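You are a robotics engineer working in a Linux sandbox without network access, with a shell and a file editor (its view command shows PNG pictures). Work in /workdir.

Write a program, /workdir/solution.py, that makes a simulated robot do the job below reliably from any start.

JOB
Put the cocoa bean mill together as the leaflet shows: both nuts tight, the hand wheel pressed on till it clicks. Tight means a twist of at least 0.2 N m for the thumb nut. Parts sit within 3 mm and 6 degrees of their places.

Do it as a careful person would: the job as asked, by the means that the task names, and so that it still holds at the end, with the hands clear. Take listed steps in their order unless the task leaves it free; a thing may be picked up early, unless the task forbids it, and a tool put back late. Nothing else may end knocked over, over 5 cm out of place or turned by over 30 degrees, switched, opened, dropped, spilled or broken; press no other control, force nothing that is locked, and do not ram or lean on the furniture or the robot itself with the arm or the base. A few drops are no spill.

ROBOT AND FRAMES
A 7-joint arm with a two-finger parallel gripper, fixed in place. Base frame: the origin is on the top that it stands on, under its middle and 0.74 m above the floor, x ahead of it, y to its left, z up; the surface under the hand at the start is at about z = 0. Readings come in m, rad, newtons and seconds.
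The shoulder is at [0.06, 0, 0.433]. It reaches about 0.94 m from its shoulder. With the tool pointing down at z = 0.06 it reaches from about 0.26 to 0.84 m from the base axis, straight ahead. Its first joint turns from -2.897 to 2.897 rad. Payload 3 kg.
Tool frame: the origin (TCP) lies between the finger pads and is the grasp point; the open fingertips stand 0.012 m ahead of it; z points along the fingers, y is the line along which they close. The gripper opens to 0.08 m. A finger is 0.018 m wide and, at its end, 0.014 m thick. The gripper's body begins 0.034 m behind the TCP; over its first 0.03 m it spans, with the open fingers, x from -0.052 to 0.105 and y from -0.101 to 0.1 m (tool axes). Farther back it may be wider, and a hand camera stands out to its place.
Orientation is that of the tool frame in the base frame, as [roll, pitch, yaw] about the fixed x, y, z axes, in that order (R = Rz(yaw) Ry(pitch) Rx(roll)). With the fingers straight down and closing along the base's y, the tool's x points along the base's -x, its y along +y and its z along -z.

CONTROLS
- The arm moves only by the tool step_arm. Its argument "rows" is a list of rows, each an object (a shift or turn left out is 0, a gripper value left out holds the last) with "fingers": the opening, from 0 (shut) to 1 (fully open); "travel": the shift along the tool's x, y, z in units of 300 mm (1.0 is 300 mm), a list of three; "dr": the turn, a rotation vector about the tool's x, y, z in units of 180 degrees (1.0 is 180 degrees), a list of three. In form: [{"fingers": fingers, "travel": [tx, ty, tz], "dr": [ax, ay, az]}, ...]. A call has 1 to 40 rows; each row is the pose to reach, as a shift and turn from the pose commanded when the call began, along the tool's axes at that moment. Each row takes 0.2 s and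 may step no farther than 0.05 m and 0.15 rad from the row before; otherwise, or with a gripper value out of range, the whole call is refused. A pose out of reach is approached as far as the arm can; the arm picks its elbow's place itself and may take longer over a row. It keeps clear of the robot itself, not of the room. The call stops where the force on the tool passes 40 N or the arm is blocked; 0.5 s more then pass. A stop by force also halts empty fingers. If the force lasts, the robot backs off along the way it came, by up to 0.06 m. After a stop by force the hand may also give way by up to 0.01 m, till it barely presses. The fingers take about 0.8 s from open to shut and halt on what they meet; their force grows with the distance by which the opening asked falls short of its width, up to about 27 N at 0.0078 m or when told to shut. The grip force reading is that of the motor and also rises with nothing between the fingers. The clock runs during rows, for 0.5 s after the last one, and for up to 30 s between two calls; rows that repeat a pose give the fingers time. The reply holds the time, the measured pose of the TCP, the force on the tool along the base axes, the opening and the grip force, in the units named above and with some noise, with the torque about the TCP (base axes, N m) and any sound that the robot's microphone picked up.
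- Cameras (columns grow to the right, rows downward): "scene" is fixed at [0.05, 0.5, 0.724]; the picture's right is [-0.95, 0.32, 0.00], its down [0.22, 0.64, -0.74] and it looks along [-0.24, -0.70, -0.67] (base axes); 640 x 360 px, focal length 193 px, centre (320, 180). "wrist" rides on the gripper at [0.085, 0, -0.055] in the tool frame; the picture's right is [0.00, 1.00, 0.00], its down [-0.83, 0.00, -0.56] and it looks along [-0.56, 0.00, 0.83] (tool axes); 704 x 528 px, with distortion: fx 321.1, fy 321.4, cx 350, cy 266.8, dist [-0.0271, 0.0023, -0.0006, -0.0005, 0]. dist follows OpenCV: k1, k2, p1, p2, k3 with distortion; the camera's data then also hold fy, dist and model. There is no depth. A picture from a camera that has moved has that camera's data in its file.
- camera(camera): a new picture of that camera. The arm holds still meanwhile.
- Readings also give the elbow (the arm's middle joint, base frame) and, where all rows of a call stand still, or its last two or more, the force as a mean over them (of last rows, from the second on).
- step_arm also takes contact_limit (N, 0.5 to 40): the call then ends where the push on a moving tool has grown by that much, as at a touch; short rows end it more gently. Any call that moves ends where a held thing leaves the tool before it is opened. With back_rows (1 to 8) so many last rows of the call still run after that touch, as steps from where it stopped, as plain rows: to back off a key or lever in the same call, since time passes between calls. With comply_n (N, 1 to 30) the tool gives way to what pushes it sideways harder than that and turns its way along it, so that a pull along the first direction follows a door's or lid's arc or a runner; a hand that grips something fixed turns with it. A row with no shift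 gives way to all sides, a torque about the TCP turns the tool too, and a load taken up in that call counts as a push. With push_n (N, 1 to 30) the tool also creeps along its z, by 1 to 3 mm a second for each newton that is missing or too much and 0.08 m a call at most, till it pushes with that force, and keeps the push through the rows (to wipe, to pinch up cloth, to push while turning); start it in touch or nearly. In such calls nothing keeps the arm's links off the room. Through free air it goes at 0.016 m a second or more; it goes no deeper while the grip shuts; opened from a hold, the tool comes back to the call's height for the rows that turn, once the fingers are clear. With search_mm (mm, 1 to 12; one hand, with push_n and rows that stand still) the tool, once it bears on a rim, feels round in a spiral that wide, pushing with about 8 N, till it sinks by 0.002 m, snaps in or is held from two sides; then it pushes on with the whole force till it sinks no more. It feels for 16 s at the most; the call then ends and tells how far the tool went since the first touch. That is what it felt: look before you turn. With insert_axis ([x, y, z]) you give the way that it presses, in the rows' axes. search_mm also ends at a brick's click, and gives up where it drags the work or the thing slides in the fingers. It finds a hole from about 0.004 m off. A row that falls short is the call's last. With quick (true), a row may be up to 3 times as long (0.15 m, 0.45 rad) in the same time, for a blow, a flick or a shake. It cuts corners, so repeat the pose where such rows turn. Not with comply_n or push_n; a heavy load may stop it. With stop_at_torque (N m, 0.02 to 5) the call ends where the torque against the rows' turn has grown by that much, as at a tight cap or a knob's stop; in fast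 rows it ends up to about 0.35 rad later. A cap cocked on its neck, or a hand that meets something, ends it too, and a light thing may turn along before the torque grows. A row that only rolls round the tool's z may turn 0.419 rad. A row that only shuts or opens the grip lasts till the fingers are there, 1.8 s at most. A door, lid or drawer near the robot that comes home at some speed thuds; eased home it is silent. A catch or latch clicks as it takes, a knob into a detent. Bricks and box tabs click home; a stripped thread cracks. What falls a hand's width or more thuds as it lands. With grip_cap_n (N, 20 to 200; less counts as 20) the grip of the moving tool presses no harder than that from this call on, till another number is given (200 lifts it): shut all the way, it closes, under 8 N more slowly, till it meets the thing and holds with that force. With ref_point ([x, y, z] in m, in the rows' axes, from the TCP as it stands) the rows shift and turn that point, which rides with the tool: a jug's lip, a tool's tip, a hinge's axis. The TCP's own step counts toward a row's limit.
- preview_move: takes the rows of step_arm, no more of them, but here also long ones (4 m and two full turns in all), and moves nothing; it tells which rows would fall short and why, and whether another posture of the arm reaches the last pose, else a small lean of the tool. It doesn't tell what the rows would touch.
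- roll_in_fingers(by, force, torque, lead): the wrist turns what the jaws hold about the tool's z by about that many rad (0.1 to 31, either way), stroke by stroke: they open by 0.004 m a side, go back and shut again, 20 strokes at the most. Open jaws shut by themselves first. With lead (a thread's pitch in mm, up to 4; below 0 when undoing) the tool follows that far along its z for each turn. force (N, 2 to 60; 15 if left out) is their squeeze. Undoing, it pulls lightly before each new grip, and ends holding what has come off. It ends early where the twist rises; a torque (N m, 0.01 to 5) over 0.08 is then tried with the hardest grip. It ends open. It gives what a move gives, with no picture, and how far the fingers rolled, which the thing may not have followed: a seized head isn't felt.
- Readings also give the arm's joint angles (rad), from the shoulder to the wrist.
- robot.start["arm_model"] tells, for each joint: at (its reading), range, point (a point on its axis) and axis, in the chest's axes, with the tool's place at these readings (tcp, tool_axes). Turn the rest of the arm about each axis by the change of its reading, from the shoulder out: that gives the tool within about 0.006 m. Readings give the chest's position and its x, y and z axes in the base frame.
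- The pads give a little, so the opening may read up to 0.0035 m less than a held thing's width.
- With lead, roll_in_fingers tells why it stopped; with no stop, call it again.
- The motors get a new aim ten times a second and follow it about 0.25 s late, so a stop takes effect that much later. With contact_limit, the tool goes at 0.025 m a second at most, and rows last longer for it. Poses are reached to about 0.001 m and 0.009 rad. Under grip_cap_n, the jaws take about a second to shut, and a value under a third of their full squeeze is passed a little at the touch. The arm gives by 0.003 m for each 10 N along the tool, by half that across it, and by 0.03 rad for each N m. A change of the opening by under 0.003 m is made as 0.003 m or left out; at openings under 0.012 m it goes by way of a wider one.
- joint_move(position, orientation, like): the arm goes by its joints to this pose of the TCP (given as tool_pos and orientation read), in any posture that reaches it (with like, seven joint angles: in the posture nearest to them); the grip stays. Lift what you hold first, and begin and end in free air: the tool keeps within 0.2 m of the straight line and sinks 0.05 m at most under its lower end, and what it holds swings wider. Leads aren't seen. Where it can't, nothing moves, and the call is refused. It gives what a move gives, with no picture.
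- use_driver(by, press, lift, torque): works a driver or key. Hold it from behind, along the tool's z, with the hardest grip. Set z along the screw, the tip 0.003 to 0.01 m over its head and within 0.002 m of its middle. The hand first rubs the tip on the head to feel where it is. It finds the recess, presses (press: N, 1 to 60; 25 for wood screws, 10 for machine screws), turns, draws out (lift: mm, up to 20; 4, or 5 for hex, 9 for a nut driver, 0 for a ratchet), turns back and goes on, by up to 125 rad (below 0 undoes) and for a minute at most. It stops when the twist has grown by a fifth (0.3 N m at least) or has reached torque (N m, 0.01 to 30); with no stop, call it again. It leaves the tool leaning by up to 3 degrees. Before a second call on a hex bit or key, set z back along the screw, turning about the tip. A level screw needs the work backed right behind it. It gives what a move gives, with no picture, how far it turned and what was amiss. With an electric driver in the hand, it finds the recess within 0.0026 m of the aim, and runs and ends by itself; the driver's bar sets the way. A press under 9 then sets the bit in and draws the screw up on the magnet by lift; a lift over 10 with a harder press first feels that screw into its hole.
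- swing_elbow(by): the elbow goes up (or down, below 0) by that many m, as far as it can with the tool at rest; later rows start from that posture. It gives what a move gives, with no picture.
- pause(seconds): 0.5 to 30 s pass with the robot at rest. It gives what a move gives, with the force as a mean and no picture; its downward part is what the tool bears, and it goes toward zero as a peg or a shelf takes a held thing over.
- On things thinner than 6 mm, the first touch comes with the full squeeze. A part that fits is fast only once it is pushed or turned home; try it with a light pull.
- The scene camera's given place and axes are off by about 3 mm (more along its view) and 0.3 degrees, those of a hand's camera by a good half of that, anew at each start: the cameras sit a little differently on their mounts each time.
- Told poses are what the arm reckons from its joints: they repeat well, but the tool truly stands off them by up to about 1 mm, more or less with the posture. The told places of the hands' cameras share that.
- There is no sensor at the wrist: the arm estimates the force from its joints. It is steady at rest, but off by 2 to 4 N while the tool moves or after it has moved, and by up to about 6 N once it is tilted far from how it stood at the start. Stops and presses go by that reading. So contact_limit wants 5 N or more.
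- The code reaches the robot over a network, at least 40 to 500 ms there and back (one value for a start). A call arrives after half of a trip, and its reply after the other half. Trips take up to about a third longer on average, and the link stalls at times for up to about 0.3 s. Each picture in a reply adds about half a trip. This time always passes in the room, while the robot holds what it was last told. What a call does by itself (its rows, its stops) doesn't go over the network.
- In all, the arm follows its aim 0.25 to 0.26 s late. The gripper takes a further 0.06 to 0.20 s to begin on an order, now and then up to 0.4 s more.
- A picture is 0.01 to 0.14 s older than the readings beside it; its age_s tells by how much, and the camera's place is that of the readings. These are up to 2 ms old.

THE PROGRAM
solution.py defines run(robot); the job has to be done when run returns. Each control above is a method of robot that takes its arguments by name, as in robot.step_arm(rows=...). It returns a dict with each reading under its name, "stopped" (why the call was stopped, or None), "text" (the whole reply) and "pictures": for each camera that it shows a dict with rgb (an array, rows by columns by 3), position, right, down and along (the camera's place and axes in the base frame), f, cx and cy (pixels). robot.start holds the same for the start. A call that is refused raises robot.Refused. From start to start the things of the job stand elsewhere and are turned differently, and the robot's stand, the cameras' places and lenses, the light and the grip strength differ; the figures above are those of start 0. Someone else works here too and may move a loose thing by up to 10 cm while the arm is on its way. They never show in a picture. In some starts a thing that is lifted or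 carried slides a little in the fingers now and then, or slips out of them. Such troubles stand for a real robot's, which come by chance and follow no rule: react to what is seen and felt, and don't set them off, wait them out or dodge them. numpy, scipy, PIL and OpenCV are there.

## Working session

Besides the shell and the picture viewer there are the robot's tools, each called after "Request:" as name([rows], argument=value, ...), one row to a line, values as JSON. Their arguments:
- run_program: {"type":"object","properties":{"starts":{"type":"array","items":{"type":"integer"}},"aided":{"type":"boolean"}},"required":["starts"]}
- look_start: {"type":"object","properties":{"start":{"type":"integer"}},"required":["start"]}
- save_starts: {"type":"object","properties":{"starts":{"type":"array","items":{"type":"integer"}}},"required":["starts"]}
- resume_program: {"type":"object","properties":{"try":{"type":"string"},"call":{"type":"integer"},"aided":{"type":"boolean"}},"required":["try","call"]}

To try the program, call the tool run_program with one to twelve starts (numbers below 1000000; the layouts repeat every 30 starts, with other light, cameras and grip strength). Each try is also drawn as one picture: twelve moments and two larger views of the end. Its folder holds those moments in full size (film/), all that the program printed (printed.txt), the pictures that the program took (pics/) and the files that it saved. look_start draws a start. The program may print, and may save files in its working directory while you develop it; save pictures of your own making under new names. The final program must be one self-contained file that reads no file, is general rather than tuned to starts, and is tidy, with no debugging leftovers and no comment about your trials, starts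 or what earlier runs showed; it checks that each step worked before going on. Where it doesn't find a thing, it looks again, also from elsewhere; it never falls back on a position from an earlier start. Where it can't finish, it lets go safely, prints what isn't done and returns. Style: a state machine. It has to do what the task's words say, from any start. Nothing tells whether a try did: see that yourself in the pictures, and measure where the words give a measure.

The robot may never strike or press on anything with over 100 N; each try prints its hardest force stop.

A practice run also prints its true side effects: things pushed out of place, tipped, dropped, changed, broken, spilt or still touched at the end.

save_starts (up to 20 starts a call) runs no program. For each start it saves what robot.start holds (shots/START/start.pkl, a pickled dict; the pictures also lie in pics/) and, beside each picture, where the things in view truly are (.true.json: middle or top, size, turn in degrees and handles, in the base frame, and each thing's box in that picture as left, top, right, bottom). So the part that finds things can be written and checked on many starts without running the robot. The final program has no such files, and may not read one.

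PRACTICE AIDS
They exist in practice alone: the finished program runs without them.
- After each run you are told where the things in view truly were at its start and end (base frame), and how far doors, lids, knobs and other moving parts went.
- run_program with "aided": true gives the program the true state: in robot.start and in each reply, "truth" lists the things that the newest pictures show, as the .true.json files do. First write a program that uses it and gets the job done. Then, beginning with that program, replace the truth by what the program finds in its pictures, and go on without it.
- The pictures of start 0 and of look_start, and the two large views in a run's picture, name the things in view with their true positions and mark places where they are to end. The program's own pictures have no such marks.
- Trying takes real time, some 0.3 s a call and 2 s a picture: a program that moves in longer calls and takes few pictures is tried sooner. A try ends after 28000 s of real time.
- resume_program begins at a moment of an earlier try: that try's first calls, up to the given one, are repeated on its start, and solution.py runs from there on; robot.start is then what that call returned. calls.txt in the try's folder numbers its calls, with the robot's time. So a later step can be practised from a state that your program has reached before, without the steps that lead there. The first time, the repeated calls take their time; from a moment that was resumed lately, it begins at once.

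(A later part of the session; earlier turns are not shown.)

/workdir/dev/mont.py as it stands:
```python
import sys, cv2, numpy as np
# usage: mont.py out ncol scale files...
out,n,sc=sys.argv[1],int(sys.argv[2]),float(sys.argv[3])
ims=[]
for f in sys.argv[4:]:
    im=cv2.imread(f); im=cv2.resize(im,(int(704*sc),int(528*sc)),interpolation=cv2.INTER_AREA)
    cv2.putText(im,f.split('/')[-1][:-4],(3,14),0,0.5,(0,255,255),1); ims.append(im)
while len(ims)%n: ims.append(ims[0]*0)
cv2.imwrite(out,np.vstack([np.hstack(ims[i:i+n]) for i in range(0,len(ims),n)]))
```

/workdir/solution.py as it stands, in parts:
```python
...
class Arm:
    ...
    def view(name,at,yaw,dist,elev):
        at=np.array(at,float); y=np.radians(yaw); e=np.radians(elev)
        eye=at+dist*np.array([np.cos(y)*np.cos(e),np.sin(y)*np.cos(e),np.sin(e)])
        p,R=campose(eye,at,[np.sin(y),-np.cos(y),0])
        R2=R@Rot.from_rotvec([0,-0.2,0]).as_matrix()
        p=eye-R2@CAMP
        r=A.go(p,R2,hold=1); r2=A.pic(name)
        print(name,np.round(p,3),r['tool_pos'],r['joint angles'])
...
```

```bash
cd /workdir; head -20 runs/007_start9/printed.txt | cut -c1-170; python3 dev/mont.py tmp/a.png 4 0.65 runs/007_start9/{hop?,pan?,wheel?,nut0,blk0,blk1}.png
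```

```text
SHORT ["out of reach, approached as far as the arm can: row 7 (row 7: the arm would meet the robot's body; short by 0.007 m and 0.017 rad)"]
SHORT ["out of reach, approached as far as the arm can: row 1 (row 1: the arm would meet the robot's body; short by 0.036 m and 0.052 rad)"]
hop0 [ 0.314 -0.261  0.175] [0.3107, 0.0878, 0.2803] [1.15, -1.063, -1.098, 3.033, -1.049, 1.115, 1.407]
SHORT ["out of reach, approached as far as the arm can: row 1 (row 1: the arm would meet the robot's body; short by 0.039 m and 0.07 rad)"]
hop1 [ 0.259 -0.205  0.18 ] [0.3107, 0.0878, 0.2804] [1.15, -1.063, -1.098, 3.033, -1.049, 1.115, 1.407]
SHORT ["out of reach, approached as far as the arm can: row 1 (row 1: the arm would meet the robot's body; short by 0.038 m and 0.087 rad)"]
hop2 [ 0.263 -0.235  0.182] [0.3107, 0.0878, 0.2804] [1.15, -1.063, -1.098, 3.033, -1.049, 1.115, 1.407]
SHORT ["out of reach, approached as far as the arm can: row 1 (row 1: the arm would meet the robot's body; short by 0.024 m and 0.122 rad)"]
hop3 [ 0.286 -0.208  0.182] [0.3107, 0.0878, 0.2804] [1.15, -1.063, -1.098, 3.033, -1.049, 1.115, 1.407]
SHORT ["out of reach, approached as far as the arm can: row 1 (row 1: the arm would meet the robot's body; short by 0.036 m and 0.017 rad)"]
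SHORT ["out of reach, approached as far as the arm can: row 1 (row 1: the arm would meet the robot's body; short by 0.02 m and 0.122 rad)"]
hop4 [ 0.282 -0.236  0.183] [0.3107, 0.0878, 0.2804] [1.15, -1.063, -1.098, 3.033, -1.049, 1.115, 1.407]
SHORT ["out of reach, approached as far as the arm can: row 1 (row 1: the arm would meet the robot's body; short by 0.04 m and 0.017 rad)"]
pan0 [ 0.441 -0.105  0.096] [0.4413, -0.1044, 0.0954] [1.585, -1.11, -2.04, 2.361, -1.26, 1.122, 0.805]
pan1 [ 0.388 -0.091  0.11 ] [0.3885, -0.0901, 0.11] [1.262, -0.995, -2.089, 2.751, -2.199, 0.74, 1.346]
pan2 [ 0.395 -0.09   0.11 ] [0.3952, -0.0895, 0.1099] [1.508, -0.763, -2.271, 2.663, -1.588, 0.354, -0.258]
pan3 [ 0.394 -0.095  0.11 ] [0.3938, -0.0941, 0.1099] [1.108, -1.635, -1.951, 2.758, -2.136, 1.597, 2.073]
pan4 [ 0.387 -0.083  0.11 ] [0.3868, -0.0818, 0.1088] [1.169, -1.389, -1.95, 2.655, -1.688, 1.23, -1.534]
wheel0 [0.37  0.351 0.086] [0.3685, 0.3516, 0.0854] [2.834, -1.239, -2.035, 2.114, -1.248, 1.227, 0.744]
wheel1 [0.337 0.313 0.103] [0.3367, 0.313, 0.1022] [2.414, -1.723, -1.901, 2.571, -2.194, 1.667, 2.063]
```

View /workdir/tmp/a.png

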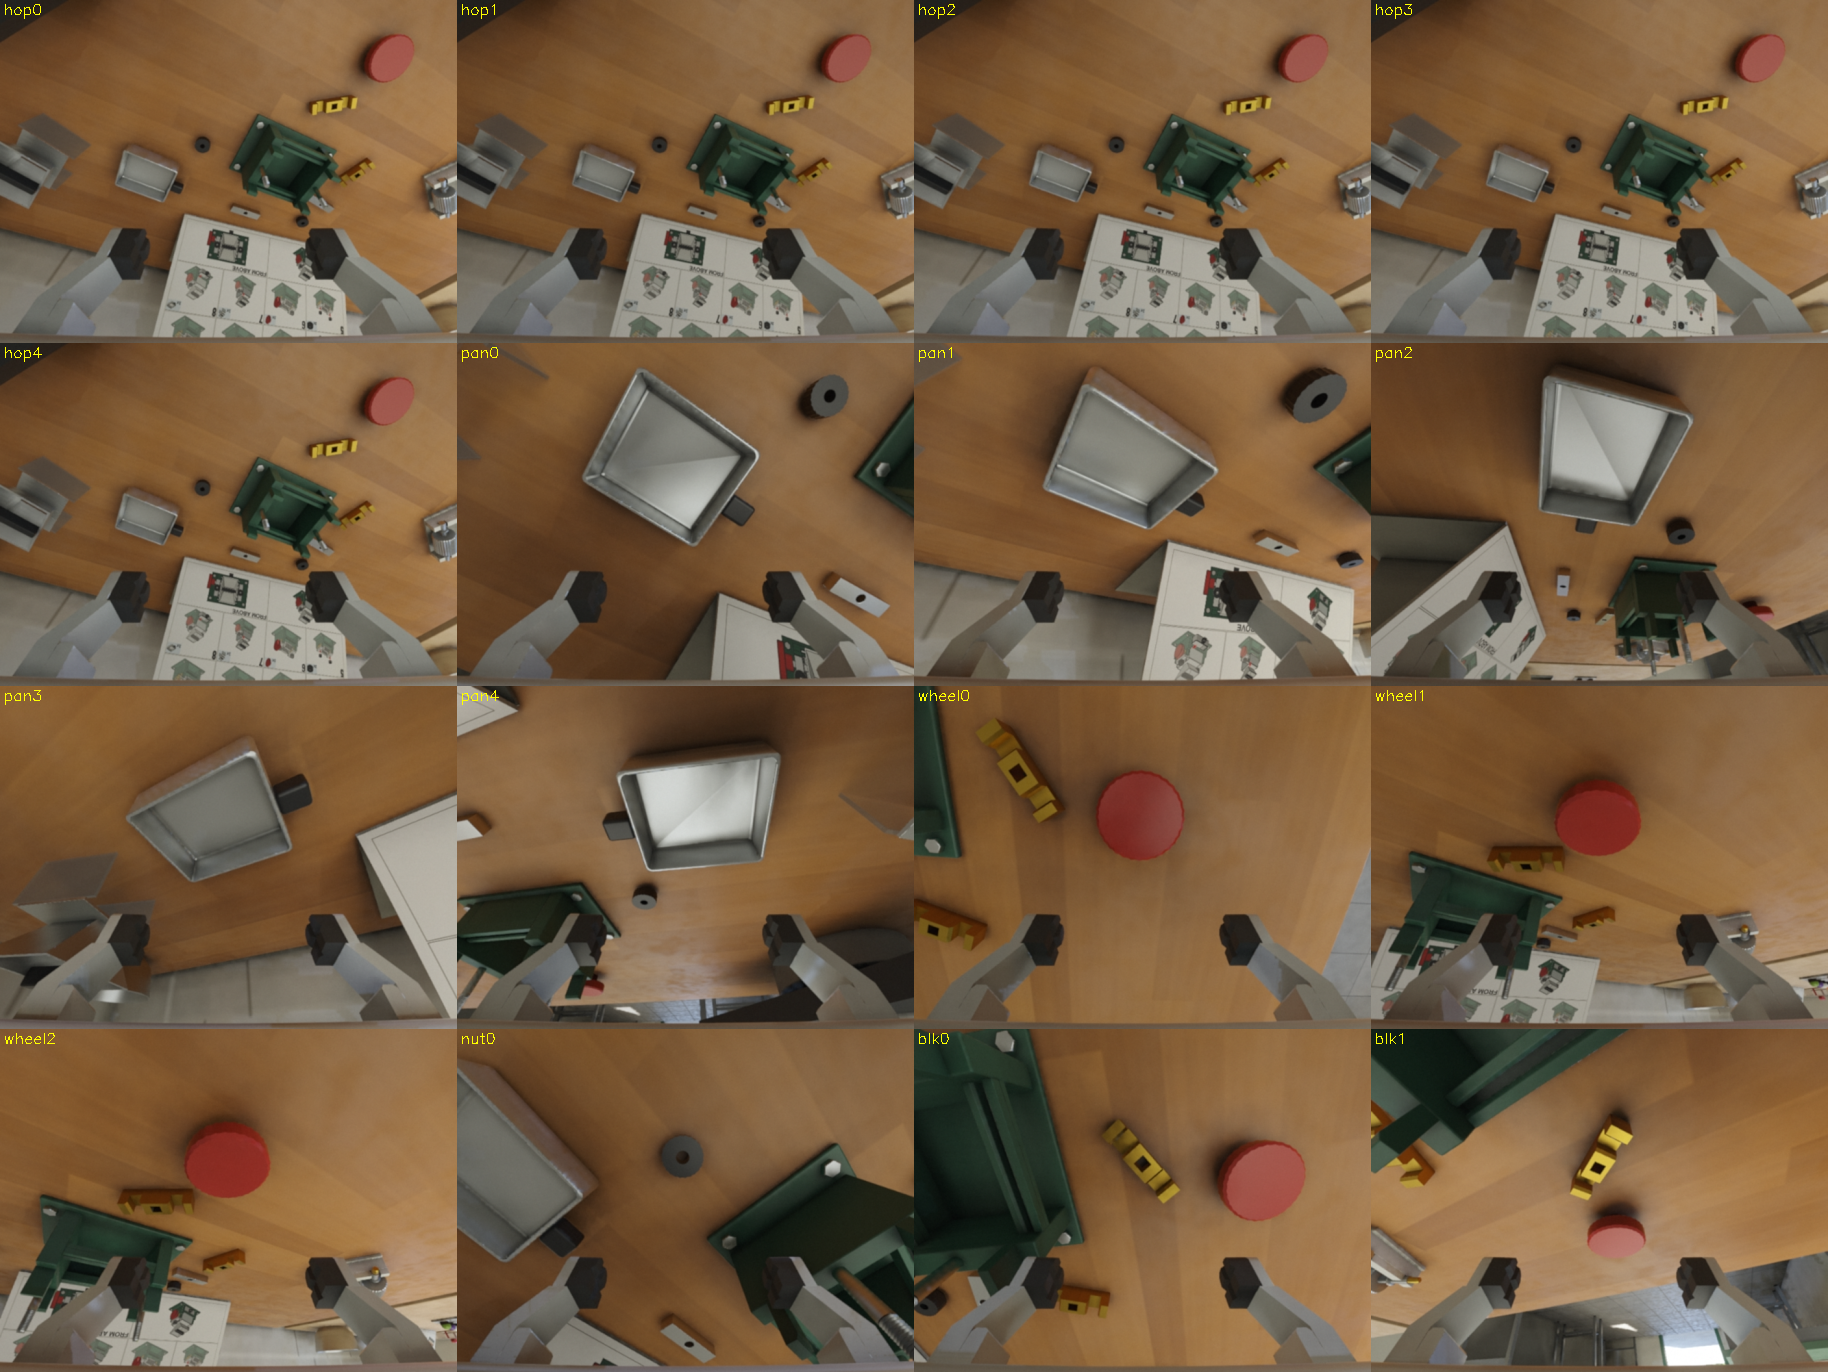

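```bash
cd /workdir; cat > dev/meas.py <<'E'
import pickle, numpy as np, cv2
from scipy.spatial.transform import Rotation as Rot
from scipy.optimize import least_squares
np.set_printoptions(suppress=True,precision=4,linewidth=160)
class Cam:
    def __init__(s,path,cal=None):
        P=pickle.load(open(path+'.pkl','rb'))['pic']; s.P=P; s.rgb=P['rgb']; s.name=path.split('/')[-1]
        s.R0=np.c_[P['right'],P['down'],P['along']]; u,_,vt=np.linalg.svd(s.R0); s.R0=u@vt; s.t0=np.array(P['position'])
        s.K=np.array([[P['f'],0,P['cx']],[0,P.get('fy',P['f']),P['cy']],[0,0,1.]]); s.d=np.array(P.get('dist',np.zeros(5)),float)
        s.setcal(np.zeros(6) if cal is None else cal)
    def setcal(s,c):
        s.R=s.R0@Rot.from_rotvec(c[3:6]).as_matrix(); s.t=s.t0+s.R0@c[:3]
    def proj(s,X):
        Y=(np.asarray(X,float)-s.t)@s.R; x=Y[...,0]/Y[...,2]; y=Y[...,1]/Y[...,2]; r=x*x+y*y; k1,k2,p1,p2,_=s.d
        g=1+k1*r+k2*r*r
        return np.stack([s.K[0,0]*(x*g+2*p1*x*y+p2*(r+2*x*x))+s.K[0,2],s.K[1,1]*(y*g+p1*(r+2*y*y)+2*p2*x*y)+s.K[1,2]],-1)
    def ray(s,uv):
        q=cv2.undistortPoints(np.array(uv,float).reshape(-1,1,2),s.K,s.d).reshape(-1,2); return np.c_[q,np.ones(len(q))]@s.R.T
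    def hit(s,uv,z):
        d=s.ray(uv); return s.t+d*((z-s.t[2])/d[:,2])[:,None]
def tri(cams,uvs):
    A=np.zeros((3,3));b=np.zeros(3)
    for c,uv in zip(cams,uvs):
        d=c.ray(uv)[0]; d/=np.linalg.norm(d); M=np.eye(3)-np.outer(d,d); A+=M;b+=M@c.t
    return np.linalg.solve(A,b)
def pose(x,y,yaw,z=0):
    T=np.eye(4); T[:3,:3]=Rot.from_rotvec([0,0,yaw]).as_matrix(); T[:3,3]=x,y,z; return T
def app(T,X): return np.asarray(X,float)@T[:3,:3].T+T[:3,3]
def ortho(c,T,plane,w,h,res,grid=0.01,gain=1.0,cen=(0,0)):
    """resample on a plane of the local frame T; plane=('z',v) etc."""
    a=np.arange(-w/2,w/2,res)+cen[0]; b=np.arange(h/2,-h/2,-res)+cen[1]; A,B=np.meshgrid(a,b); V=np.full_like(A,plane[1])
    X={'z':np.stack([A,B,V],-1),'y':np.stack([A,V,B],-1),'x':np.stack([V,A,B],-1)}[plane[0]]
    uv=c.proj(app(T,X)).astype(np.float32)
    im=cv2.remap(c.rgb[...,::-1].copy(),uv[...,0],uv[...,1],cv2.INTER_CUBIC)
    im=(255*(im/255.)**gain).astype(np.uint8)
    if grid:
        o=im.copy()
        for g in np.arange(-0.3,0.3,grid):
            i=int(round((g-a[0])/res)); j=int(round((b[0]-g)/res))
            if 0<=i<len(a): cv2.line(o,(i,0),(i,len(b)),(255,255,0),1); cv2.putText(im,'%d'%round(g*1000),(i+1,10),0,0.33,(255,255,255),1)
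            if 0<=j<len(b): cv2.line(o,(0,j),(len(a),j),(255,255,0),1); cv2.putText(im,'%d'%round(g*1000),(1,j-1),0,0.33,(255,255,255),1)
        im=cv2.addWeighted(im,0.78,o,0.22,0)
    return im
E
cat > dev/cal0.py <<'E'
from meas import *
cams=[Cam('runs/006_start0/f%02d'%k) for k in range(13)]
s=1/0.65
def px(k,x,y): return [(x-(k%4)*457)*s,(y-(k//4)*343)*s]
b0=tri([cams[0],cams[1],cams[5]],[px(0,196,49),px(1,618,93),px(5,751,433)])
b1=tri([cams[0],cams[1]],[px(0,273,57),px(1,671,40)])
b2=tri([cams[8],cams[9],cams[5]],[px(8,265,749),px(9,733,734),px(5,628,422)])
b3=tri([cams[8],cams[9]],[px(8,185,742),px(9,632,724)])
s0=tri([cams[0],cams[2],cams[5]],[px(0,236,86),px(2,1154,30),px(5,741,507)])
s1=tri([cams[0],cams[2],cams[5]],[px(0,226,188),px(2,1138,202),px(5,632,498)])
c=(b0+b1+b2+b3)/4; d=b2+b3-b0-b1; yaw=np.arctan2(d[1],d[0]); T=pose(c[0],c[1],yaw)
print(c,np.degrees(yaw)); L=app(np.linalg.inv(T),[b0,b1,b2,b3,s0,s1]); print(L)
ims=[ortho(cams[k],T,('z',z),0.18,0.14,0.0002,gain=0.7) for k,z in ((4,0.066),(2,0.066))]
ims2=[ortho(cams[6],T,('y',-0.053),0.18,0.14,0.0002,gain=0.7,cen=(0,0.06)),ortho(cams[9],T,('x',0.058),0.18,0.14,0.0002,gain=0.6,cen=(0,0.06))]
cv2.imwrite('tmp/a.png',np.vstack([np.hstack(ims),np.hstack(ims2)]))
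E
PYTHONPATH=dev python3 dev/cal0.py
```

```text
Traceback (most recent call last):
  File "/workdir/dev/cal0.py", line 1, in <module>
    from meas import *
  File "/workdir/dev/meas.py", line 1, in <module>
    import pickle, numpy as np, cv2
ModuleNotFoundError: No module named 'cv2'
```

View /workdir/tmp/a.png

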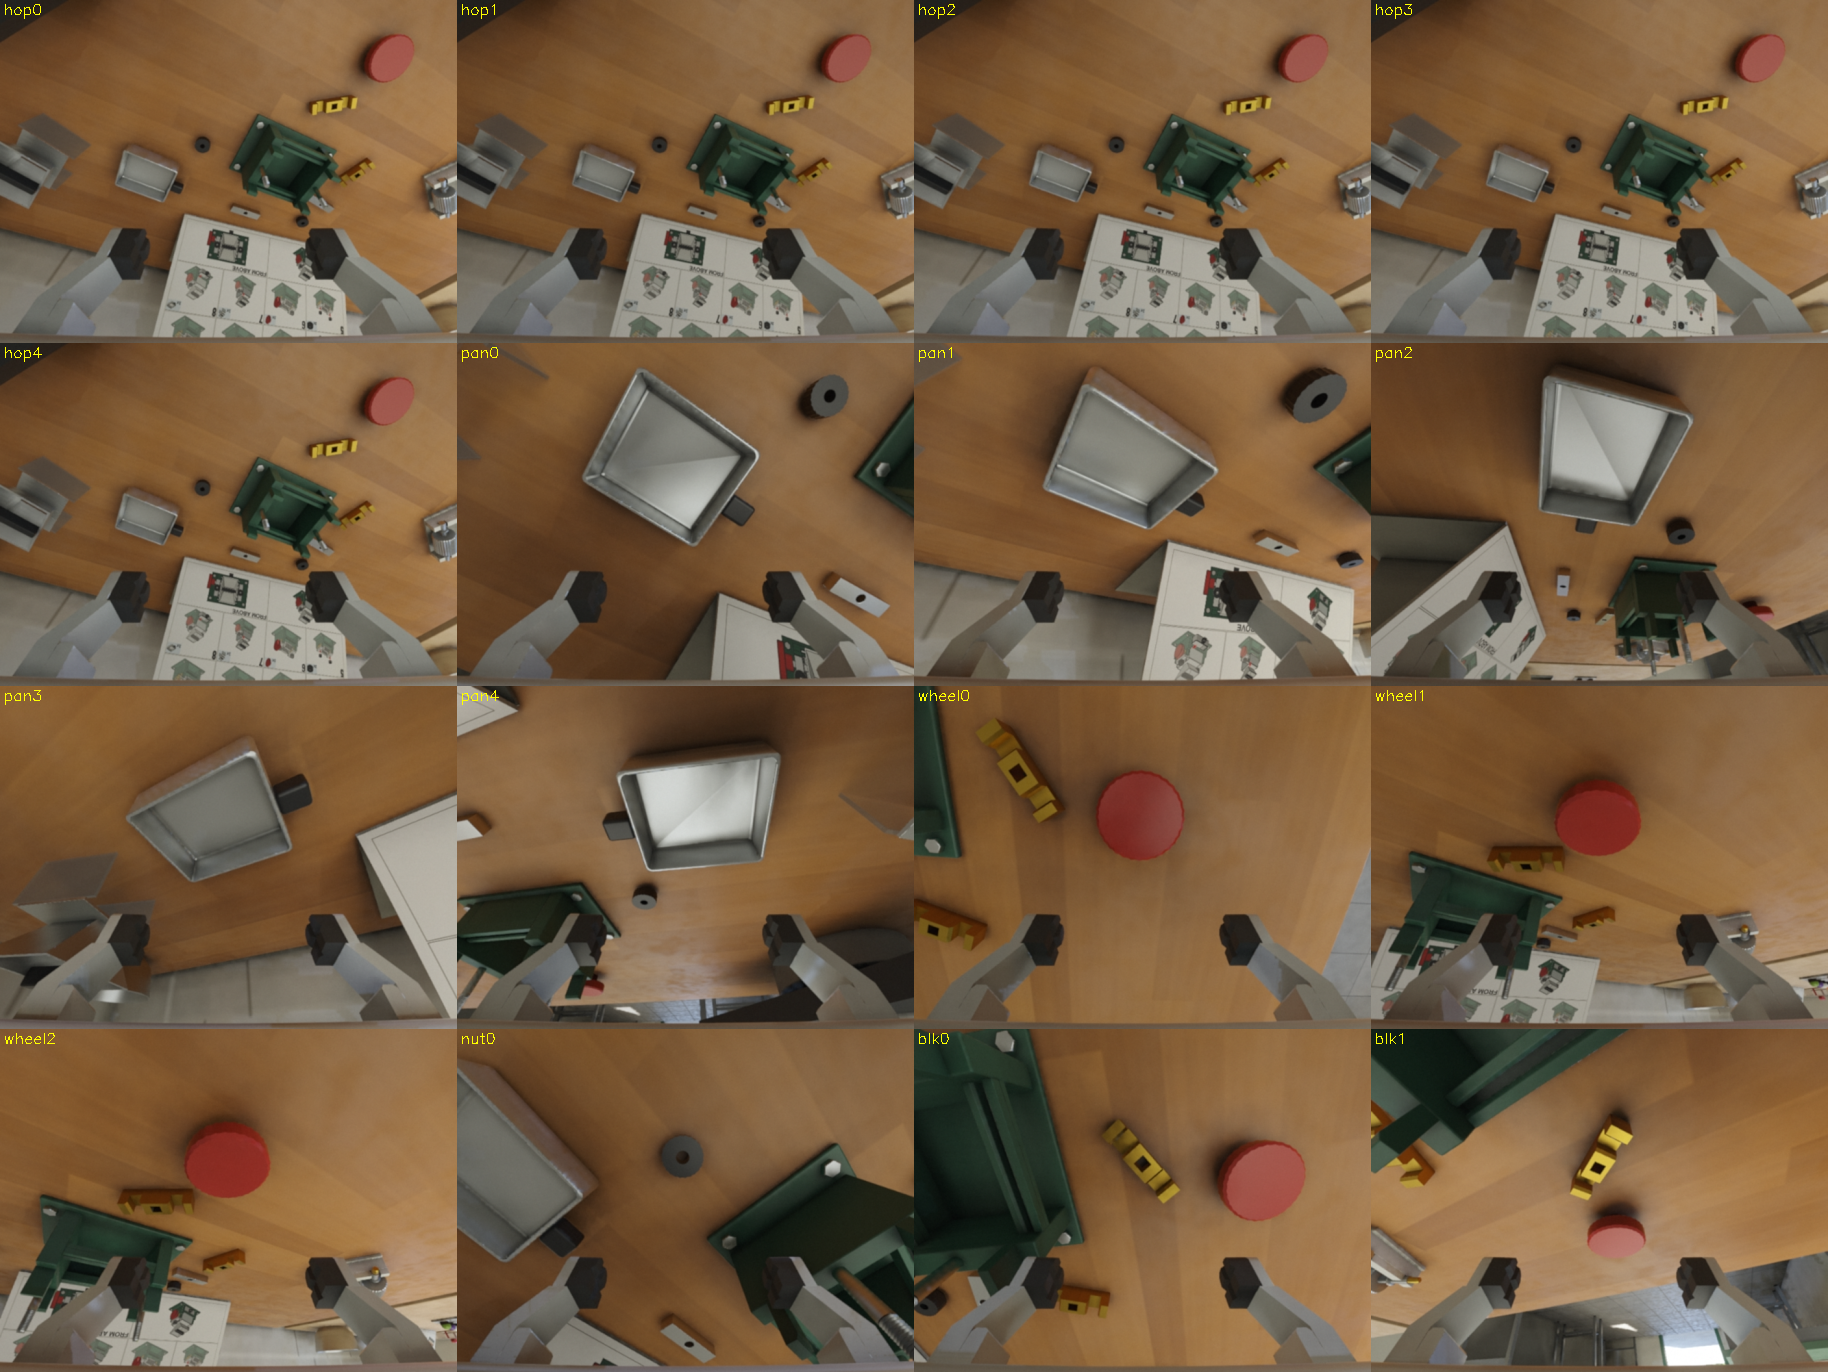

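```bash
cd /workdir; rm tmp/a.png; python3 dev/cal0.py
```

```text
[ 0.4932 -0.1144  0.0066] -43.20109951995729
[[-0.0736 -0.0444  0.0075]
 [-0.0713  0.0444  0.005 ]
 [ 0.072  -0.0452  0.0084]
 [ 0.0728  0.0452  0.0055]
 [-0.0504 -0.0009  0.1055]
 [ 0.0528 -0.004   0.1018]]
```

View /workdir/tmp/a.png

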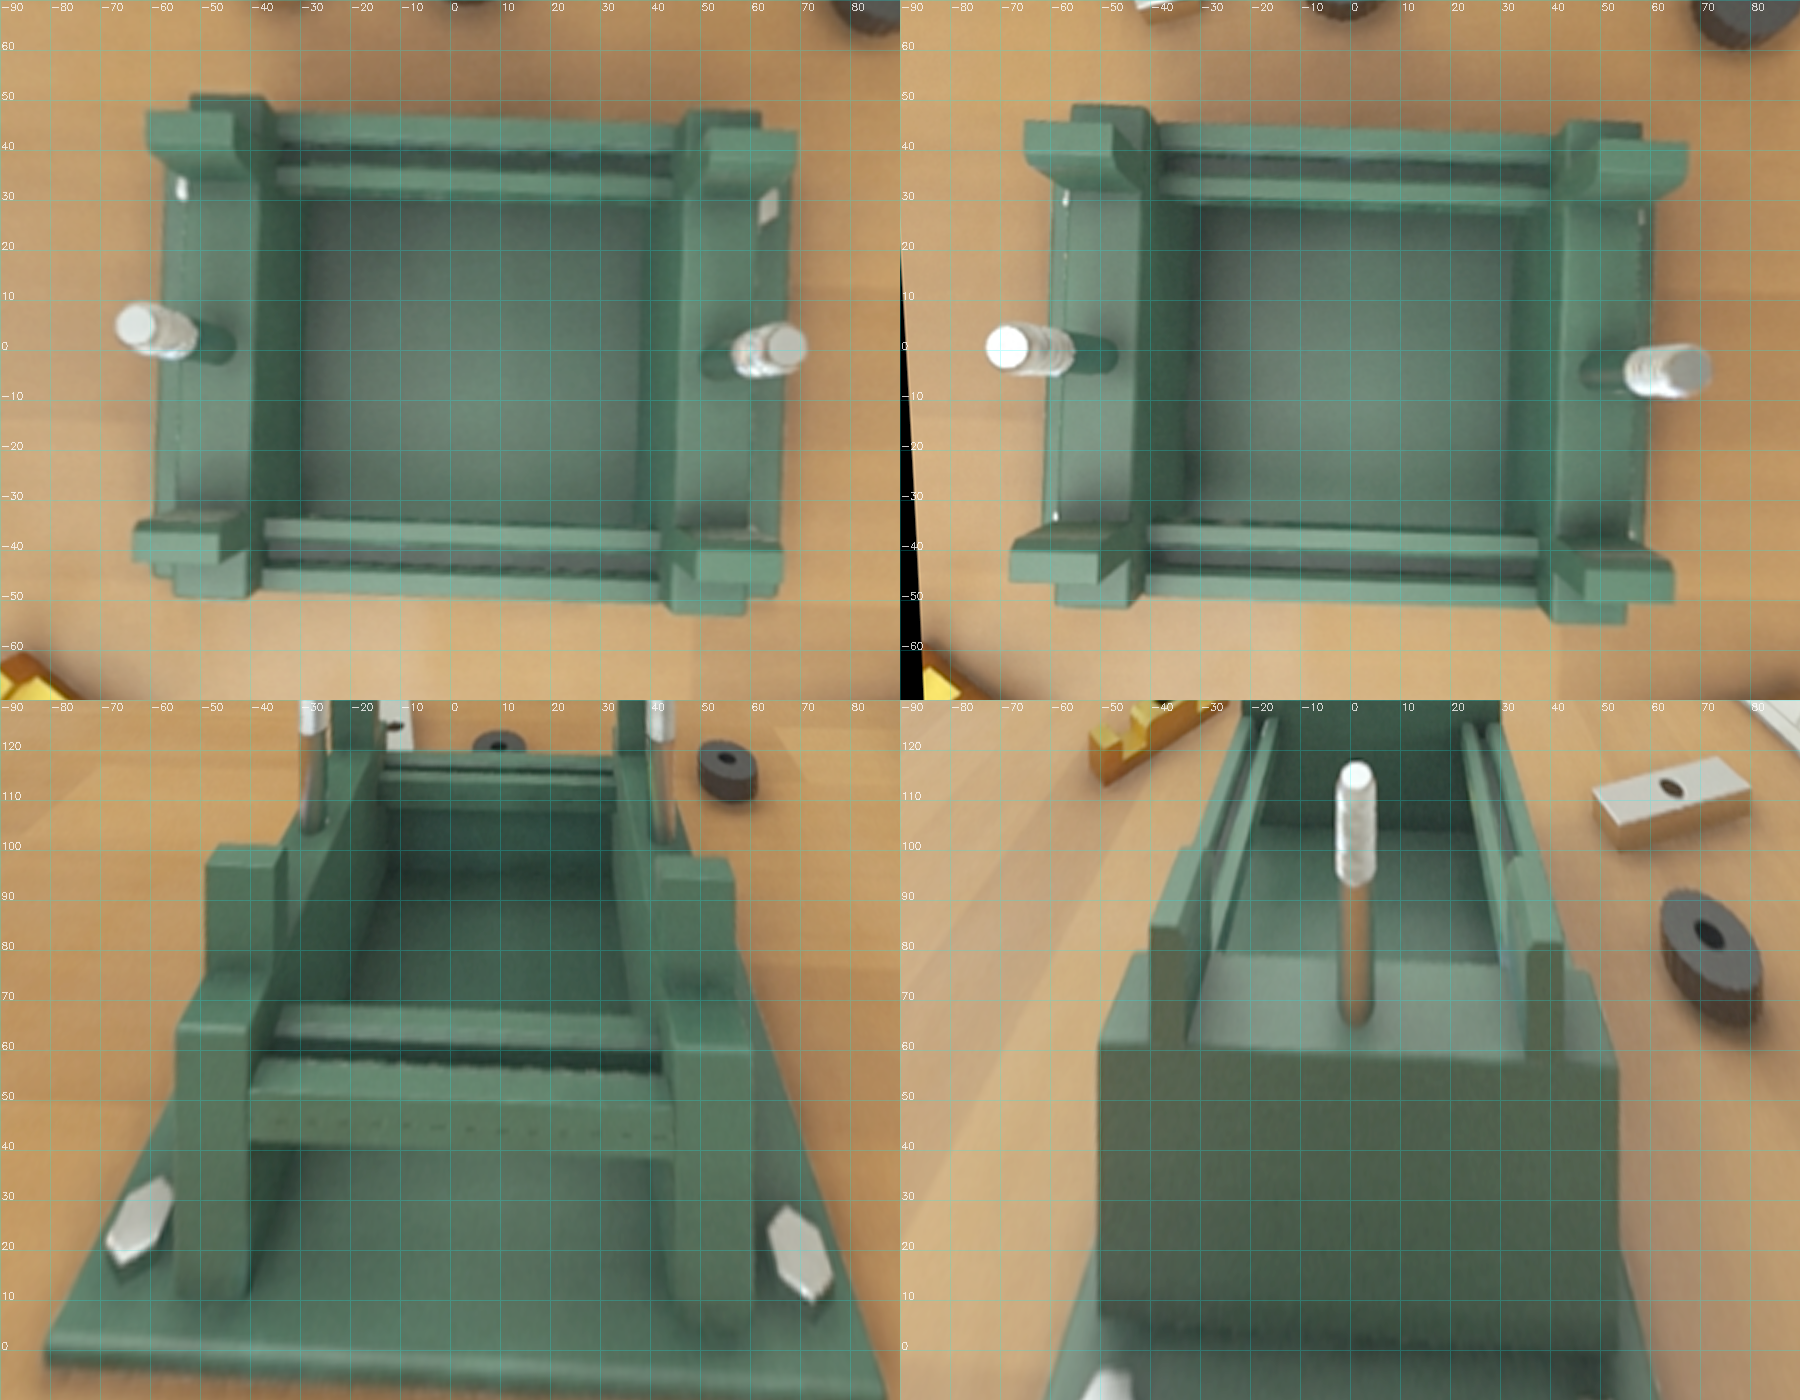

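```bash
cd /workdir; mkdir -p src; cat > src/a_base.py <<'E'
import itertools

import cv2
import numpy as np
from scipy.spatial import ConvexHull
from scipy.spatial.transform import Rotation

MM = 0.001
X_AXIS, Y_AXIS, Z_AXIS = np.eye(3)


# --------------------------------------------------------------------------
# Rigid transforms
# --------------------------------------------------------------------------

def unit(v):
    v = np.asarray(v, float)
    return v / (np.linalg.norm(v, axis=-1, keepdims=True) + 1e-12)


def wrap(angle, period=2 * np.pi):
    return (angle + period / 2) % period - period / 2


def rotation(rotvec):
    return cv2.Rodrigues(np.asarray(rotvec, float))[0]


def rotvec_of(matrix):
    return Rotation.from_matrix(matrix[:3, :3]).as_rotvec()


def transform(position=(0, 0, 0), rot=None):
    pose = np.eye(4)
    pose[:3, 3] = position
    if rot is not None:
        pose[:3, :3] = rot
    return pose


def shift(x=0.0, y=0.0, z=0.0):
    return transform((x, y, z))


def turn(axis, angle):
    return transform(rot=rotation(np.asarray(axis, float) * angle))


def flat_pose(x, y, yaw, z=0.0):
    return shift(x, y, z) @ turn(Z_AXIS, yaw)


def twist(six):
    """The transform of a shift (first three) and a rotation vector (last three)."""
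    return transform(six[:3], rotation(six[3:6]))


def inverse(pose):
    return transform(-pose[:3, :3].T @ pose[:3, 3], pose[:3, :3].T)


def apply(pose, points):
    return np.asarray(points, float) @ pose[:3, :3].T + pose[:3, 3]


def yaw_of(pose):
    return np.arctan2(pose[1, 0], pose[0, 0])


def gap(a, b):
    """Distance and angle between two poses."""
    return np.linalg.norm(a[:3, 3] - b[:3, 3]), np.linalg.norm(rotvec_of(inverse(a) @ b))


def blend(a, b, share):
    rot = a[:3, :3] @ rotation(rotvec_of(inverse(a) @ b) * share)
    return transform(a[:3, 3] + share * (b[:3, 3] - a[:3, 3]), rot)


E
cat > src/b_shape.py <<'E'
# --------------------------------------------------------------------------
# Shapes: unions of convex solids, with lines drawn on them
# --------------------------------------------------------------------------

def box(x0, x1, y0, y1, z0, z1):
    return np.array(list(itertools.product((x0, x1), (y0, y1), (z0, z1))), float)


def ring(radius, z, x=0.0, y=0.0, sides=32):
    a = np.arange(sides) * 2 * np.pi / sides
    return np.c_[x + radius * np.cos(a), y + radius * np.sin(a), np.full(sides, z)]


def rod(radius, z0, z1, x=0.0, y=0.0, sides=32):
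    return np.vstack([ring(radius, z0, x, y, sides), ring(radius, z1, x, y, sides)])


def oblong(half_x, half_y, z):
    return np.array([[-half_x, -half_y, z], [half_x, -half_y, z], [half_x, half_y, z], [-half_x, half_y, z]], float)


def mirrored(solids, axis):
    flip = np.ones(3)
    flip[axis] = -1
    return solids + [s * flip for s in solids]


class Shape:
    """Convex solids and closed lines on their faces, all given by corner points in mm."""

    def __init__(self, solids, lines=()):
        self.corners = np.vstack(list(solids) + list(lines)) * MM
        planes, self.first_plane, edges, base = [], [], [], 0
        for solid in solids:
            self.first_plane.append(len(planes))
            hull = ConvexHull(solid * MM)
            keys = [tuple(np.round(e, 5) + 0.0) for e in hull.equations]
            planes += [hull.equations[keys.index(k)] for k in dict.fromkeys(keys)]
            for i, neighbours in enumerate(hull.neighbors):
                for j in neighbours:
                    if i < j and hull.equations[i, :3] @ hull.equations[j, :3] < 0.9999:
                        a, b = set(hull.simplices[i]) & set(hull.simplices[j])
                        edges.append((base + a, base + b, *hull.equations[i, :3], *hull.equations[j, :3], 0))
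            base += len(solid)
        for line in lines:
            edges += [(base + i, base + (i + 1) % len(line), 0, 0, 1, 0, 0, 1, 1) for i in range(len(line))]
            base += len(line)
        edges = np.array(edges, float)
        self.planes = np.array(planes)
        self.ends = edges[:, :2].astype(int)
        self.faces = edges[:, 2:8].reshape(-1, 2, 3)
        self.drawn = edges[:, 8] > 0
        self.sharp = np.sum(self.faces[:, 0] * self.faces[:, 1], 1) < 0.92
        self.low, self.high = self.corners.min(0), self.corners.max(0)

    def cast(self, eye, rays):
        """How many ray lengths from the eye each ray first meets the shape, and the normal there."""
        slope = rays @ self.planes[:, :3].T
        slope[np.abs(slope) < 1e-12] = 1e-12
        t = -(self.planes[:, :3] @ eye + self.planes[:, 3]) / slope
        entering = np.where(slope < 0, t, -np.inf)
        enter = np.maximum.reduceat(entering, self.first_plane, axis=1)
        leave = np.minimum.reduceat(np.where(slope > 0, t, np.inf), self.first_plane, axis=1)
        depth = np.where((enter < leave) & (enter > 0), enter, np.inf).min(1)
        face = np.argmax(entering == depth[:, None], axis=1)
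        return depth, self.planes[face, :3] * np.isfinite(depth)[:, None]

    def depth_of(self, points):
        """A signed distance of points from the shape, never more than the true one."""
        heights = points @ self.planes[:, :3].T + self.planes[:, 3]
        return np.maximum.reduceat(heights, self.first_plane, axis=1).min(1)

    def edge_samples(self, eye, spacing):
        """Samples (corner, corner, share between) of the edges that can be seen from the eye."""
        a, b = self.corners[self.ends[:, 0]], self.corners[self.ends[:, 1]]
        facing = np.einsum('efk,ek->ef', self.faces, eye - a) > 0
        shown = self.drawn | (facing[:, 0] != facing[:, 1]) | (self.sharp & facing[:, 0])
        ends = self.ends[shown]
        counts = np.maximum(1, np.round(np.linalg.norm(b - a, axis=1)[shown] / spacing)).astype(int)
        edge = np.repeat(np.arange(len(ends)), counts)
        share = (np.arange(len(edge)) - np.repeat(np.cumsum(counts) - counts, counts) + 0.5) / counts[edge]
        a, b = self.corners[ends[edge, 0]], self.corners[ends[edge, 1]]
        rays = a + share[:, None] * (b - a) - eye
        aside = unit(np.cross(rays, b - a)) * 0.15 * MM
        near, near_face = self.cast(eye, rays + aside)
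        far, far_face = self.cast(eye, rays - aside)
        slack = 1.5 * MM / np.linalg.norm(rays, axis=1)
        near, far = np.minimum(near, 9.0), np.minimum(far, 9.0)
        crease = (np.sum(near_face * far_face, 1) < 0.92) | (np.abs(near - far) > 2 * slack)
        keep = (np.minimum(near, far) > 1 - slack) & (crease | self.drawn[shown][edge])
        outline = np.maximum(near, far) == 9.0
        return ends[edge[keep]], share[keep], outline[keep]


E
cat > src/c_view.py <<'E'
# --------------------------------------------------------------------------
# Pictures, and fitting shapes to their edges
# --------------------------------------------------------------------------

class View:
    """A picture with its camera's data. `mount` corrects the camera's told place."""

    def __init__(self, picture, mount=None):
        self.rgb = np.ascontiguousarray(picture['rgb'])
        self.height, self.width = self.rgb.shape[:2]
        u, _, vt = np.linalg.svd(np.c_[picture['right'], picture['down'], picture['along']])
        self.told = transform(picture['position'], u @ vt)
        self.focal = np.array([picture['f'], picture.get('fy', picture['f'])])
        self.centre = np.array([picture['cx'], picture['cy']])
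        self.dist = np.array(picture.get('dist', np.zeros(5)), float)
        self.tone = cv2.GaussianBlur(self.rgb.astype(np.float32), (0, 0), 0.6)
        self.tone *= 128 / np.percentile(self.tone.max(2), 60)
        self.free = np.ones((self.height, self.width), bool)
        self.remount(np.zeros(6) if mount is None else mount)

    def remount(self, mount):
        self.pose = self.told @ twist(mount)
        self.eye = self.pose[:3, 3]

    def project_local(self, points):
        x, y = (points[..., i] / np.maximum(points[..., 2], 1e-3) for i in (0, 1))
        k1, k2, p1, p2, k3 = self.dist
        r = np.minimum(x * x + y * y, 4.0)
        gain = 1 + r * (k1 + r * (k2 + r * k3))
        x, y = x * gain + 2 * p1 * x * y + p2 * (r + 2 * x * x), y * gain + 2 * p2 * x * y + p1 * (r + 2 * y * y)
        return np.stack([x, y], -1) * self.focal + self.centre

    def project(self, points):
        return self.project_local(apply(inverse(self.pose), points))

    def rays(self, pixels):
        matrix = np.array([[self.focal[0], 0, self.centre[0]], [0, self.focal[1], self.centre[1]], [0, 0, 1]])
        flat = cv2.undistortPoints(np.asarray(pixels, float).reshape(-1, 1, 2), matrix, self.dist)[:, 0]
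        return np.c_[flat, np.ones(len(flat))] @ self.pose[:3, :3].T

    def on_level(self, pixels, z):
        rays = self.rays(pixels)
        return self.eye + rays * ((z - self.eye[2]) / np.minimum(rays[:, 2], -1e-3))[:, None]

    def shows(self, pixels, margin=3):
        u, v = pixels[..., 0], pixels[..., 1]
        inside = (u > margin) & (u < self.width - 1 - margin) & (v > margin) & (v < self.height - 1 - margin)
        return inside & self.free[np.clip(v, 0, self.height - 1).astype(int), np.clip(u, 0, self.width - 1).astype(int)]

    def sample(self, pixels, image=None):
        image = self.tone if image is None else image
        grid = pixels.reshape(len(pixels), -1, 2).astype(np.float32)
        values = cv2.remap(image, grid[..., 0], grid[..., 1], cv2.INTER_LINEAR, borderMode=cv2.BORDER_REPLICATE)
        return values.reshape(pixels.shape[:-1] + image.shape[2:])


class Edges:
    """The edges that a shape at a pose should show in a view, less those hidden by other things."""

    def __init__(self, shape, pose, view, others=(), step=3.0):
        self.view = view
        eye = apply(inverse(pose), view.eye)
        spacing = step * np.linalg.norm(eye - (shape.low + shape.high) / 2) / view.focal[0]
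        ends, share, outline = shape.edge_samples(eye, spacing)
        a, b = shape.corners[ends[:, 0]], shape.corners[ends[:, 1]]
        points = a + share[:, None] * (b - a)
        placed = apply(pose, points)
        keep = view.shows(view.project(placed)) & ((placed - view.eye) @ view.pose[:3, 2] > 0.02)
        for other, other_pose in others:
            if keep.any():
                back = inverse(other_pose)
                other_eye = apply(back, view.eye)
                rays = apply(back, placed[keep]) - other_eye
                keep[keep] = other.cast(other_eye, rays)[0] > 1 - MM / np.linalg.norm(rays, axis=1)
        self.ends, self.share, self.outline = ends[keep], share[keep], outline[keep]
        self.points, self.tangents = points[keep], unit(b - a)[keep]

    def place(self, pose):
        placed = apply(pose, self.points)
        self.pixels = self.view.project(placed)
        self.along = unit(self.view.project(placed + self.tangents @ pose[:3, :3].T * 1e-4) - self.pixels)
        self.across = self.along[:, ::-1] * (1, -1)

    def measure(self, pose, reach):
        """Finds the picture's edge within `reach` pixels across each sample; gives its offset and strength."""
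        self.place(pose)
        offsets = np.arange(-reach - 1.0, reach + 1.01, 0.5)
        grid = (self.pixels[:, None, None] + offsets[None, :, None, None] * self.across[:, None, None]
                + np.array([-1.0, 0.0, 1.0])[None, None, :, None] * self.along[:, None, None])
        profile = self.view.sample(grid).mean(2)
        slope = np.linalg.norm(profile[:, 2:] - profile[:, :-2], axis=2)
        left, mid, right = slope[:, :-2], slope[:, 1:-1], slope[:, 2:]
        offsets = offsets[2:-2]
        worth = np.sqrt(mid) * ((mid >= left) & (mid > right)) * np.exp(-0.5 * (offsets / (0.7 * reach)) ** 2)
        at = np.arange(len(mid)), worth.argmax(1)
        fine = 0.25 * (left[at] - right[at]) / np.minimum(left[at] - 2 * mid[at] + right[at], -1e-6)
        self.offset = offsets[at[1]] + np.clip(fine, -0.25, 0.25)
        self.strength = np.where(worth[at] > 0, np.clip((mid[at] - 2.0) / 10.0, 0, 1), 0)
        self.found = self.pixels + self.offset[:, None] * self.across

    def misses(self, camera_from_shape):
        pixels = self.view.project_local(apply(camera_from_shape, self.points))
        return np.sum((pixels - self.found) * self.across, 1)


E
cat > dev/lib.py <<'E'
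import glob, pickle, json, os, sys
_src=''.join(open(f).read() for f in sorted(glob.glob('/workdir/src/*.py')))
open('/workdir/tmp/built.py','w').write(_src)
exec(compile(_src,'/workdir/tmp/built.py','exec'))
np.set_printoptions(suppress=True,precision=4,linewidth=170)
def load(path,mount=None):
    v=View(pickle.load(open(path+'.pkl','rb'))['pic'],mount); v.name=path.split('/')[-1]; return v
def fingers_mask(v):
    m=np.ones((528,704),np.uint8)
    cv2.fillPoly(m,[np.array([[0,528],[0,470],[160,345],[228,345],[242,400],[220,445],[150,528]]),np.array([[704,528],[704,470],[540,345],[472,345],[458,400],[480,445],[550,528]]),np.array([[0,505],[704,505],[704,528],[0,528]])],0)
    v.free=m>0
def overlay(v,items,size=600,pad=25,gain=0.75,center=None):
    E=[]
    for sh,T in items:
        e=Edges(sh,T,v,[o for o in items if o[0] is not sh or o[1] is not T],step=1.5); e.place(T); E.append(e.pixels)
    P=np.vstack(E)
    if len(P)==0: P=np.array([[0,0],[704,528.]])
    Q=E[0] if len(E[0]) else P
    c=(Q.min(0)+Q.max(0))/2; h=(Q.max(0)-Q.min(0)).max()/2+pad; s=size/(2*h)
    M=np.array([[s,0,size/2-s*c[0]],[0,s,size/2-s*c[1]]])
    im=cv2.warpAffine((255*(v.rgb[...,::-1]/255.)**gain).astype(np.uint8),M,(size,size),flags=cv2.INTER_CUBIC)
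    for p in P@M[:,:2].T+M[:,2]: cv2.circle(im,(int(p[0]*16),int(p[1]*16)),12,(255,0,255),-1,cv2.LINE_AA,4)
    cv2.putText(im,getattr(v,'name',''),(3,14),0,0.5,(0,255,255),1)
    return im
def grid(ims,n,out='/workdir/tmp/a.png'):
    ims=list(ims)
    while len(ims)%n: ims.append(ims[0]*0)
    cv2.imwrite(out,np.vstack([np.hstack(ims[i:i+n]) for i in range(0,len(ims),n)]))
def dimfit(build,dims,free,T,views,mount=None,fitmount=False,posefree=(0,1,5),reaches=(5,4,3,2,2,1.5,1.5),others=(),verbose=True):
    """build(dims)->(solids,lines)"""
    mount=np.zeros(6) if mount is None else mount.copy(); dims=dict(dims)
    for reach in reaches:
        for v in views: v.remount(mount)
        sh=Shape(*build(dims)); E=[Edges(sh,T,v,others) for v in views]; E=[e for e in E if len(e.points)]
        for e in E: e.measure(T,reach)
        def res(x):
            d=dict(dims); 
            for k,dx in zip(free,x[12:]): d[k]+=dx*1000
            so,li=build(d); C=np.vstack(list(so)+list(li))*MM; out=[]
            for e in E:
                e.points=C[e.ends[:,0]]+e.share[:,None]*(C[e.ends[:,1]]-C[e.ends[:,0]])
                out.append(e.misses(inverse(e.view.told@twist(mount+x[6:12]))@T@twist(x[:6])))
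            return np.concatenate(out)
        n=12+len(free); act=list(posefree)+(list(range(6,12)) if fitmount else [])+list(range(12,n))
        x=np.zeros(n); r0=res(x); J=np.stack([(res(np.eye(n)[i]*1e-5)-r0)/1e-5 for i in act],1)
        st=np.concatenate([e.strength for e in E]); dx=np.zeros(len(act))
        for it in range(8):
            r=r0+J@dx; w=st/(1+(r/(reach*0.25))**2)**2
            H=J.T@(J*w[:,None])+np.eye(len(act))*2e5*np.array([1 if (i<3 or 6<=i<9 or i>=12) else 0.002 for i in act])
            dx=-np.linalg.solve(H,J.T@(w*r0))
        x[act]=dx; T=T@twist(x[:6]); mount+=x[6:12]
        for k,d in zip(free,x[12:]): dims[k]+=d*1000
    for v in views: v.remount(mount)
    if verbose: print('inl %.2f rms %.2f'%(np.mean((abs(r)<0.7)*st),np.sqrt(np.sum(w*r*r)/w.sum())),'pose',T[:3,3],np.degrees(rotvec_of(T)),'mount',mount[:3]*1000,np.degrees(mount[3:]),{k:round(float(dims[k]),2) for k in free})
    return dims,T,mount
E
cat > dev/fit_frame.py <<'E'
from lib import *
def build(d):
    g=type('o',(),d)
    so=[box(-g.px,g.px,-g.py,g.py,0,g.pz)]
    so+=mirrored([box(g.wi,g.wo,-g.wy,g.wy,g.pz,g.wz)],0)
    so+=mirrored(mirrored([box(g.wi,g.wo,g.ti,g.to,g.wz,g.tz),rod(g.br,g.pz,g.bz,g.bx,g.by,12)],0),1)
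    so+=mirrored([box(-g.wi,g.wi,g.r0,g.r1,g.rb,g.rz),box(-g.wi,g.wi,g.r2,g.r3,g.rb,g.rz),box(-g.wi,g.wi,g.r0,g.r3,g.rb,g.rg)],1)
    so+=mirrored([np.vstack([rod(g.sr,g.wz,g.sz-g.sc,g.sx,0,16),ring(g.st,g.sz,g.sx,0,16)])],0)
    return so,[]
dims=dict(px=85,py=56,pz=5,wi=43,wo=59,wy=53,wz=59,ti=34.5,to=42,tz=82,br=5.3,bz=9,bx=73,by=44,r0=36,r1=41,r2=47,r3=52,rb=39,rz=50,rg=44,sr=4,st=2.8,sz=108,sc=1.5,sx=51)
if __name__=='__main__':
    V=[load('runs/006_start0/f%02d'%k) for k in range(13)]
    for v in V: fingers_mask(v)
    T=flat_pose(0.4932,-0.1144,np.radians(-44.5))
    dims,T,m=dimfit(build,dims,[],T,V,fitmount=True,reaches=(7,6,5,4,3))
    dims,T,m=dimfit(build,dims,[k for k in dims if k not in('rg','sc')],T,V,m,fitmount=True,reaches=(4,4,3,3,2,2,1.5,1.5))
    dims,T,m=dimfit(build,dims,[k for k in dims if k not in('rg','sc')],T,V,m,fitmount=True,posefree=range(6),reaches=(2,2,1.5,1.5))
    sh=Shape(*build(dims)); grid([overlay(V[k],[(sh,T)],pad=8) for k in (0,2,6,9,11,12)],3)
    pickle.dump((dims,T,m),open('tmp/frame0.pk','wb'))
E
time python3 dev/fit_frame.py
```

```text
inl 0.35 rms 0.45 pose [ 0.4934 -0.1148  0.    ] [  0.       0.     -44.8006] mount [ 1.8081 -0.3892 -0.4861] [-0.2622  0.3158 -0.2554] {}
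inl 0.58 rms 0.21 pose [ 0.4934 -0.1147  0.    ] [  0.       0.     -44.7078] mount [ 1.6954  0.8405 -2.2979] [-0.1011  0.3588 -0.3042] {'px': 85.86, 'py': 58.13, 'pz': 4.67, 'wi': 43.68, 'wo': 59.36, 'wy': 52.17, 'wz': 61.59, 'ti': 34.06, 'to': 41.39, 'tz': 85.98, 'br': 5.84, 'bz': 10.18, 'bx': 71.88, 'by': 44.52, 'r0': 36.46, 'r1': 40.79, 'r2': 47.37, 'r3': 52.55, 'rb': 39.72, 'rz': 49.79, 'sr': 3.97, 'st': 3.04, 'sz': 110.67, 'sx': 51.58}
inl 0.58 rms 0.20 pose [ 0.4934 -0.1148  0.0016] [ -0.1136   0.0361 -44.817 ] mount [ 1.8799  0.6286 -0.0301] [-0.0501  0.2867 -0.2018] {'px': 85.06, 'py': 57.78, 'pz': 3.83, 'wi': 43.23, 'wo': 58.79, 'wy': 51.62, 'wz': 59.91, 'ti': 33.72, 'to': 40.97, 'tz': 84.05, 'br': 5.78, 'bz': 9.11, 'bx': 71.21, 'by': 44.06, 'r0': 36.09, 'r1': 40.42, 'r2': 46.91, 'r3': 52.02, 'rb': 38.28, 'rz': 48.25, 'sr': 3.89, 'st': 3.03, 'sz': 108.5, 'sx': 51.02}
real	0m6.679s
user	0m10.565s
sys	0m1.365s
```

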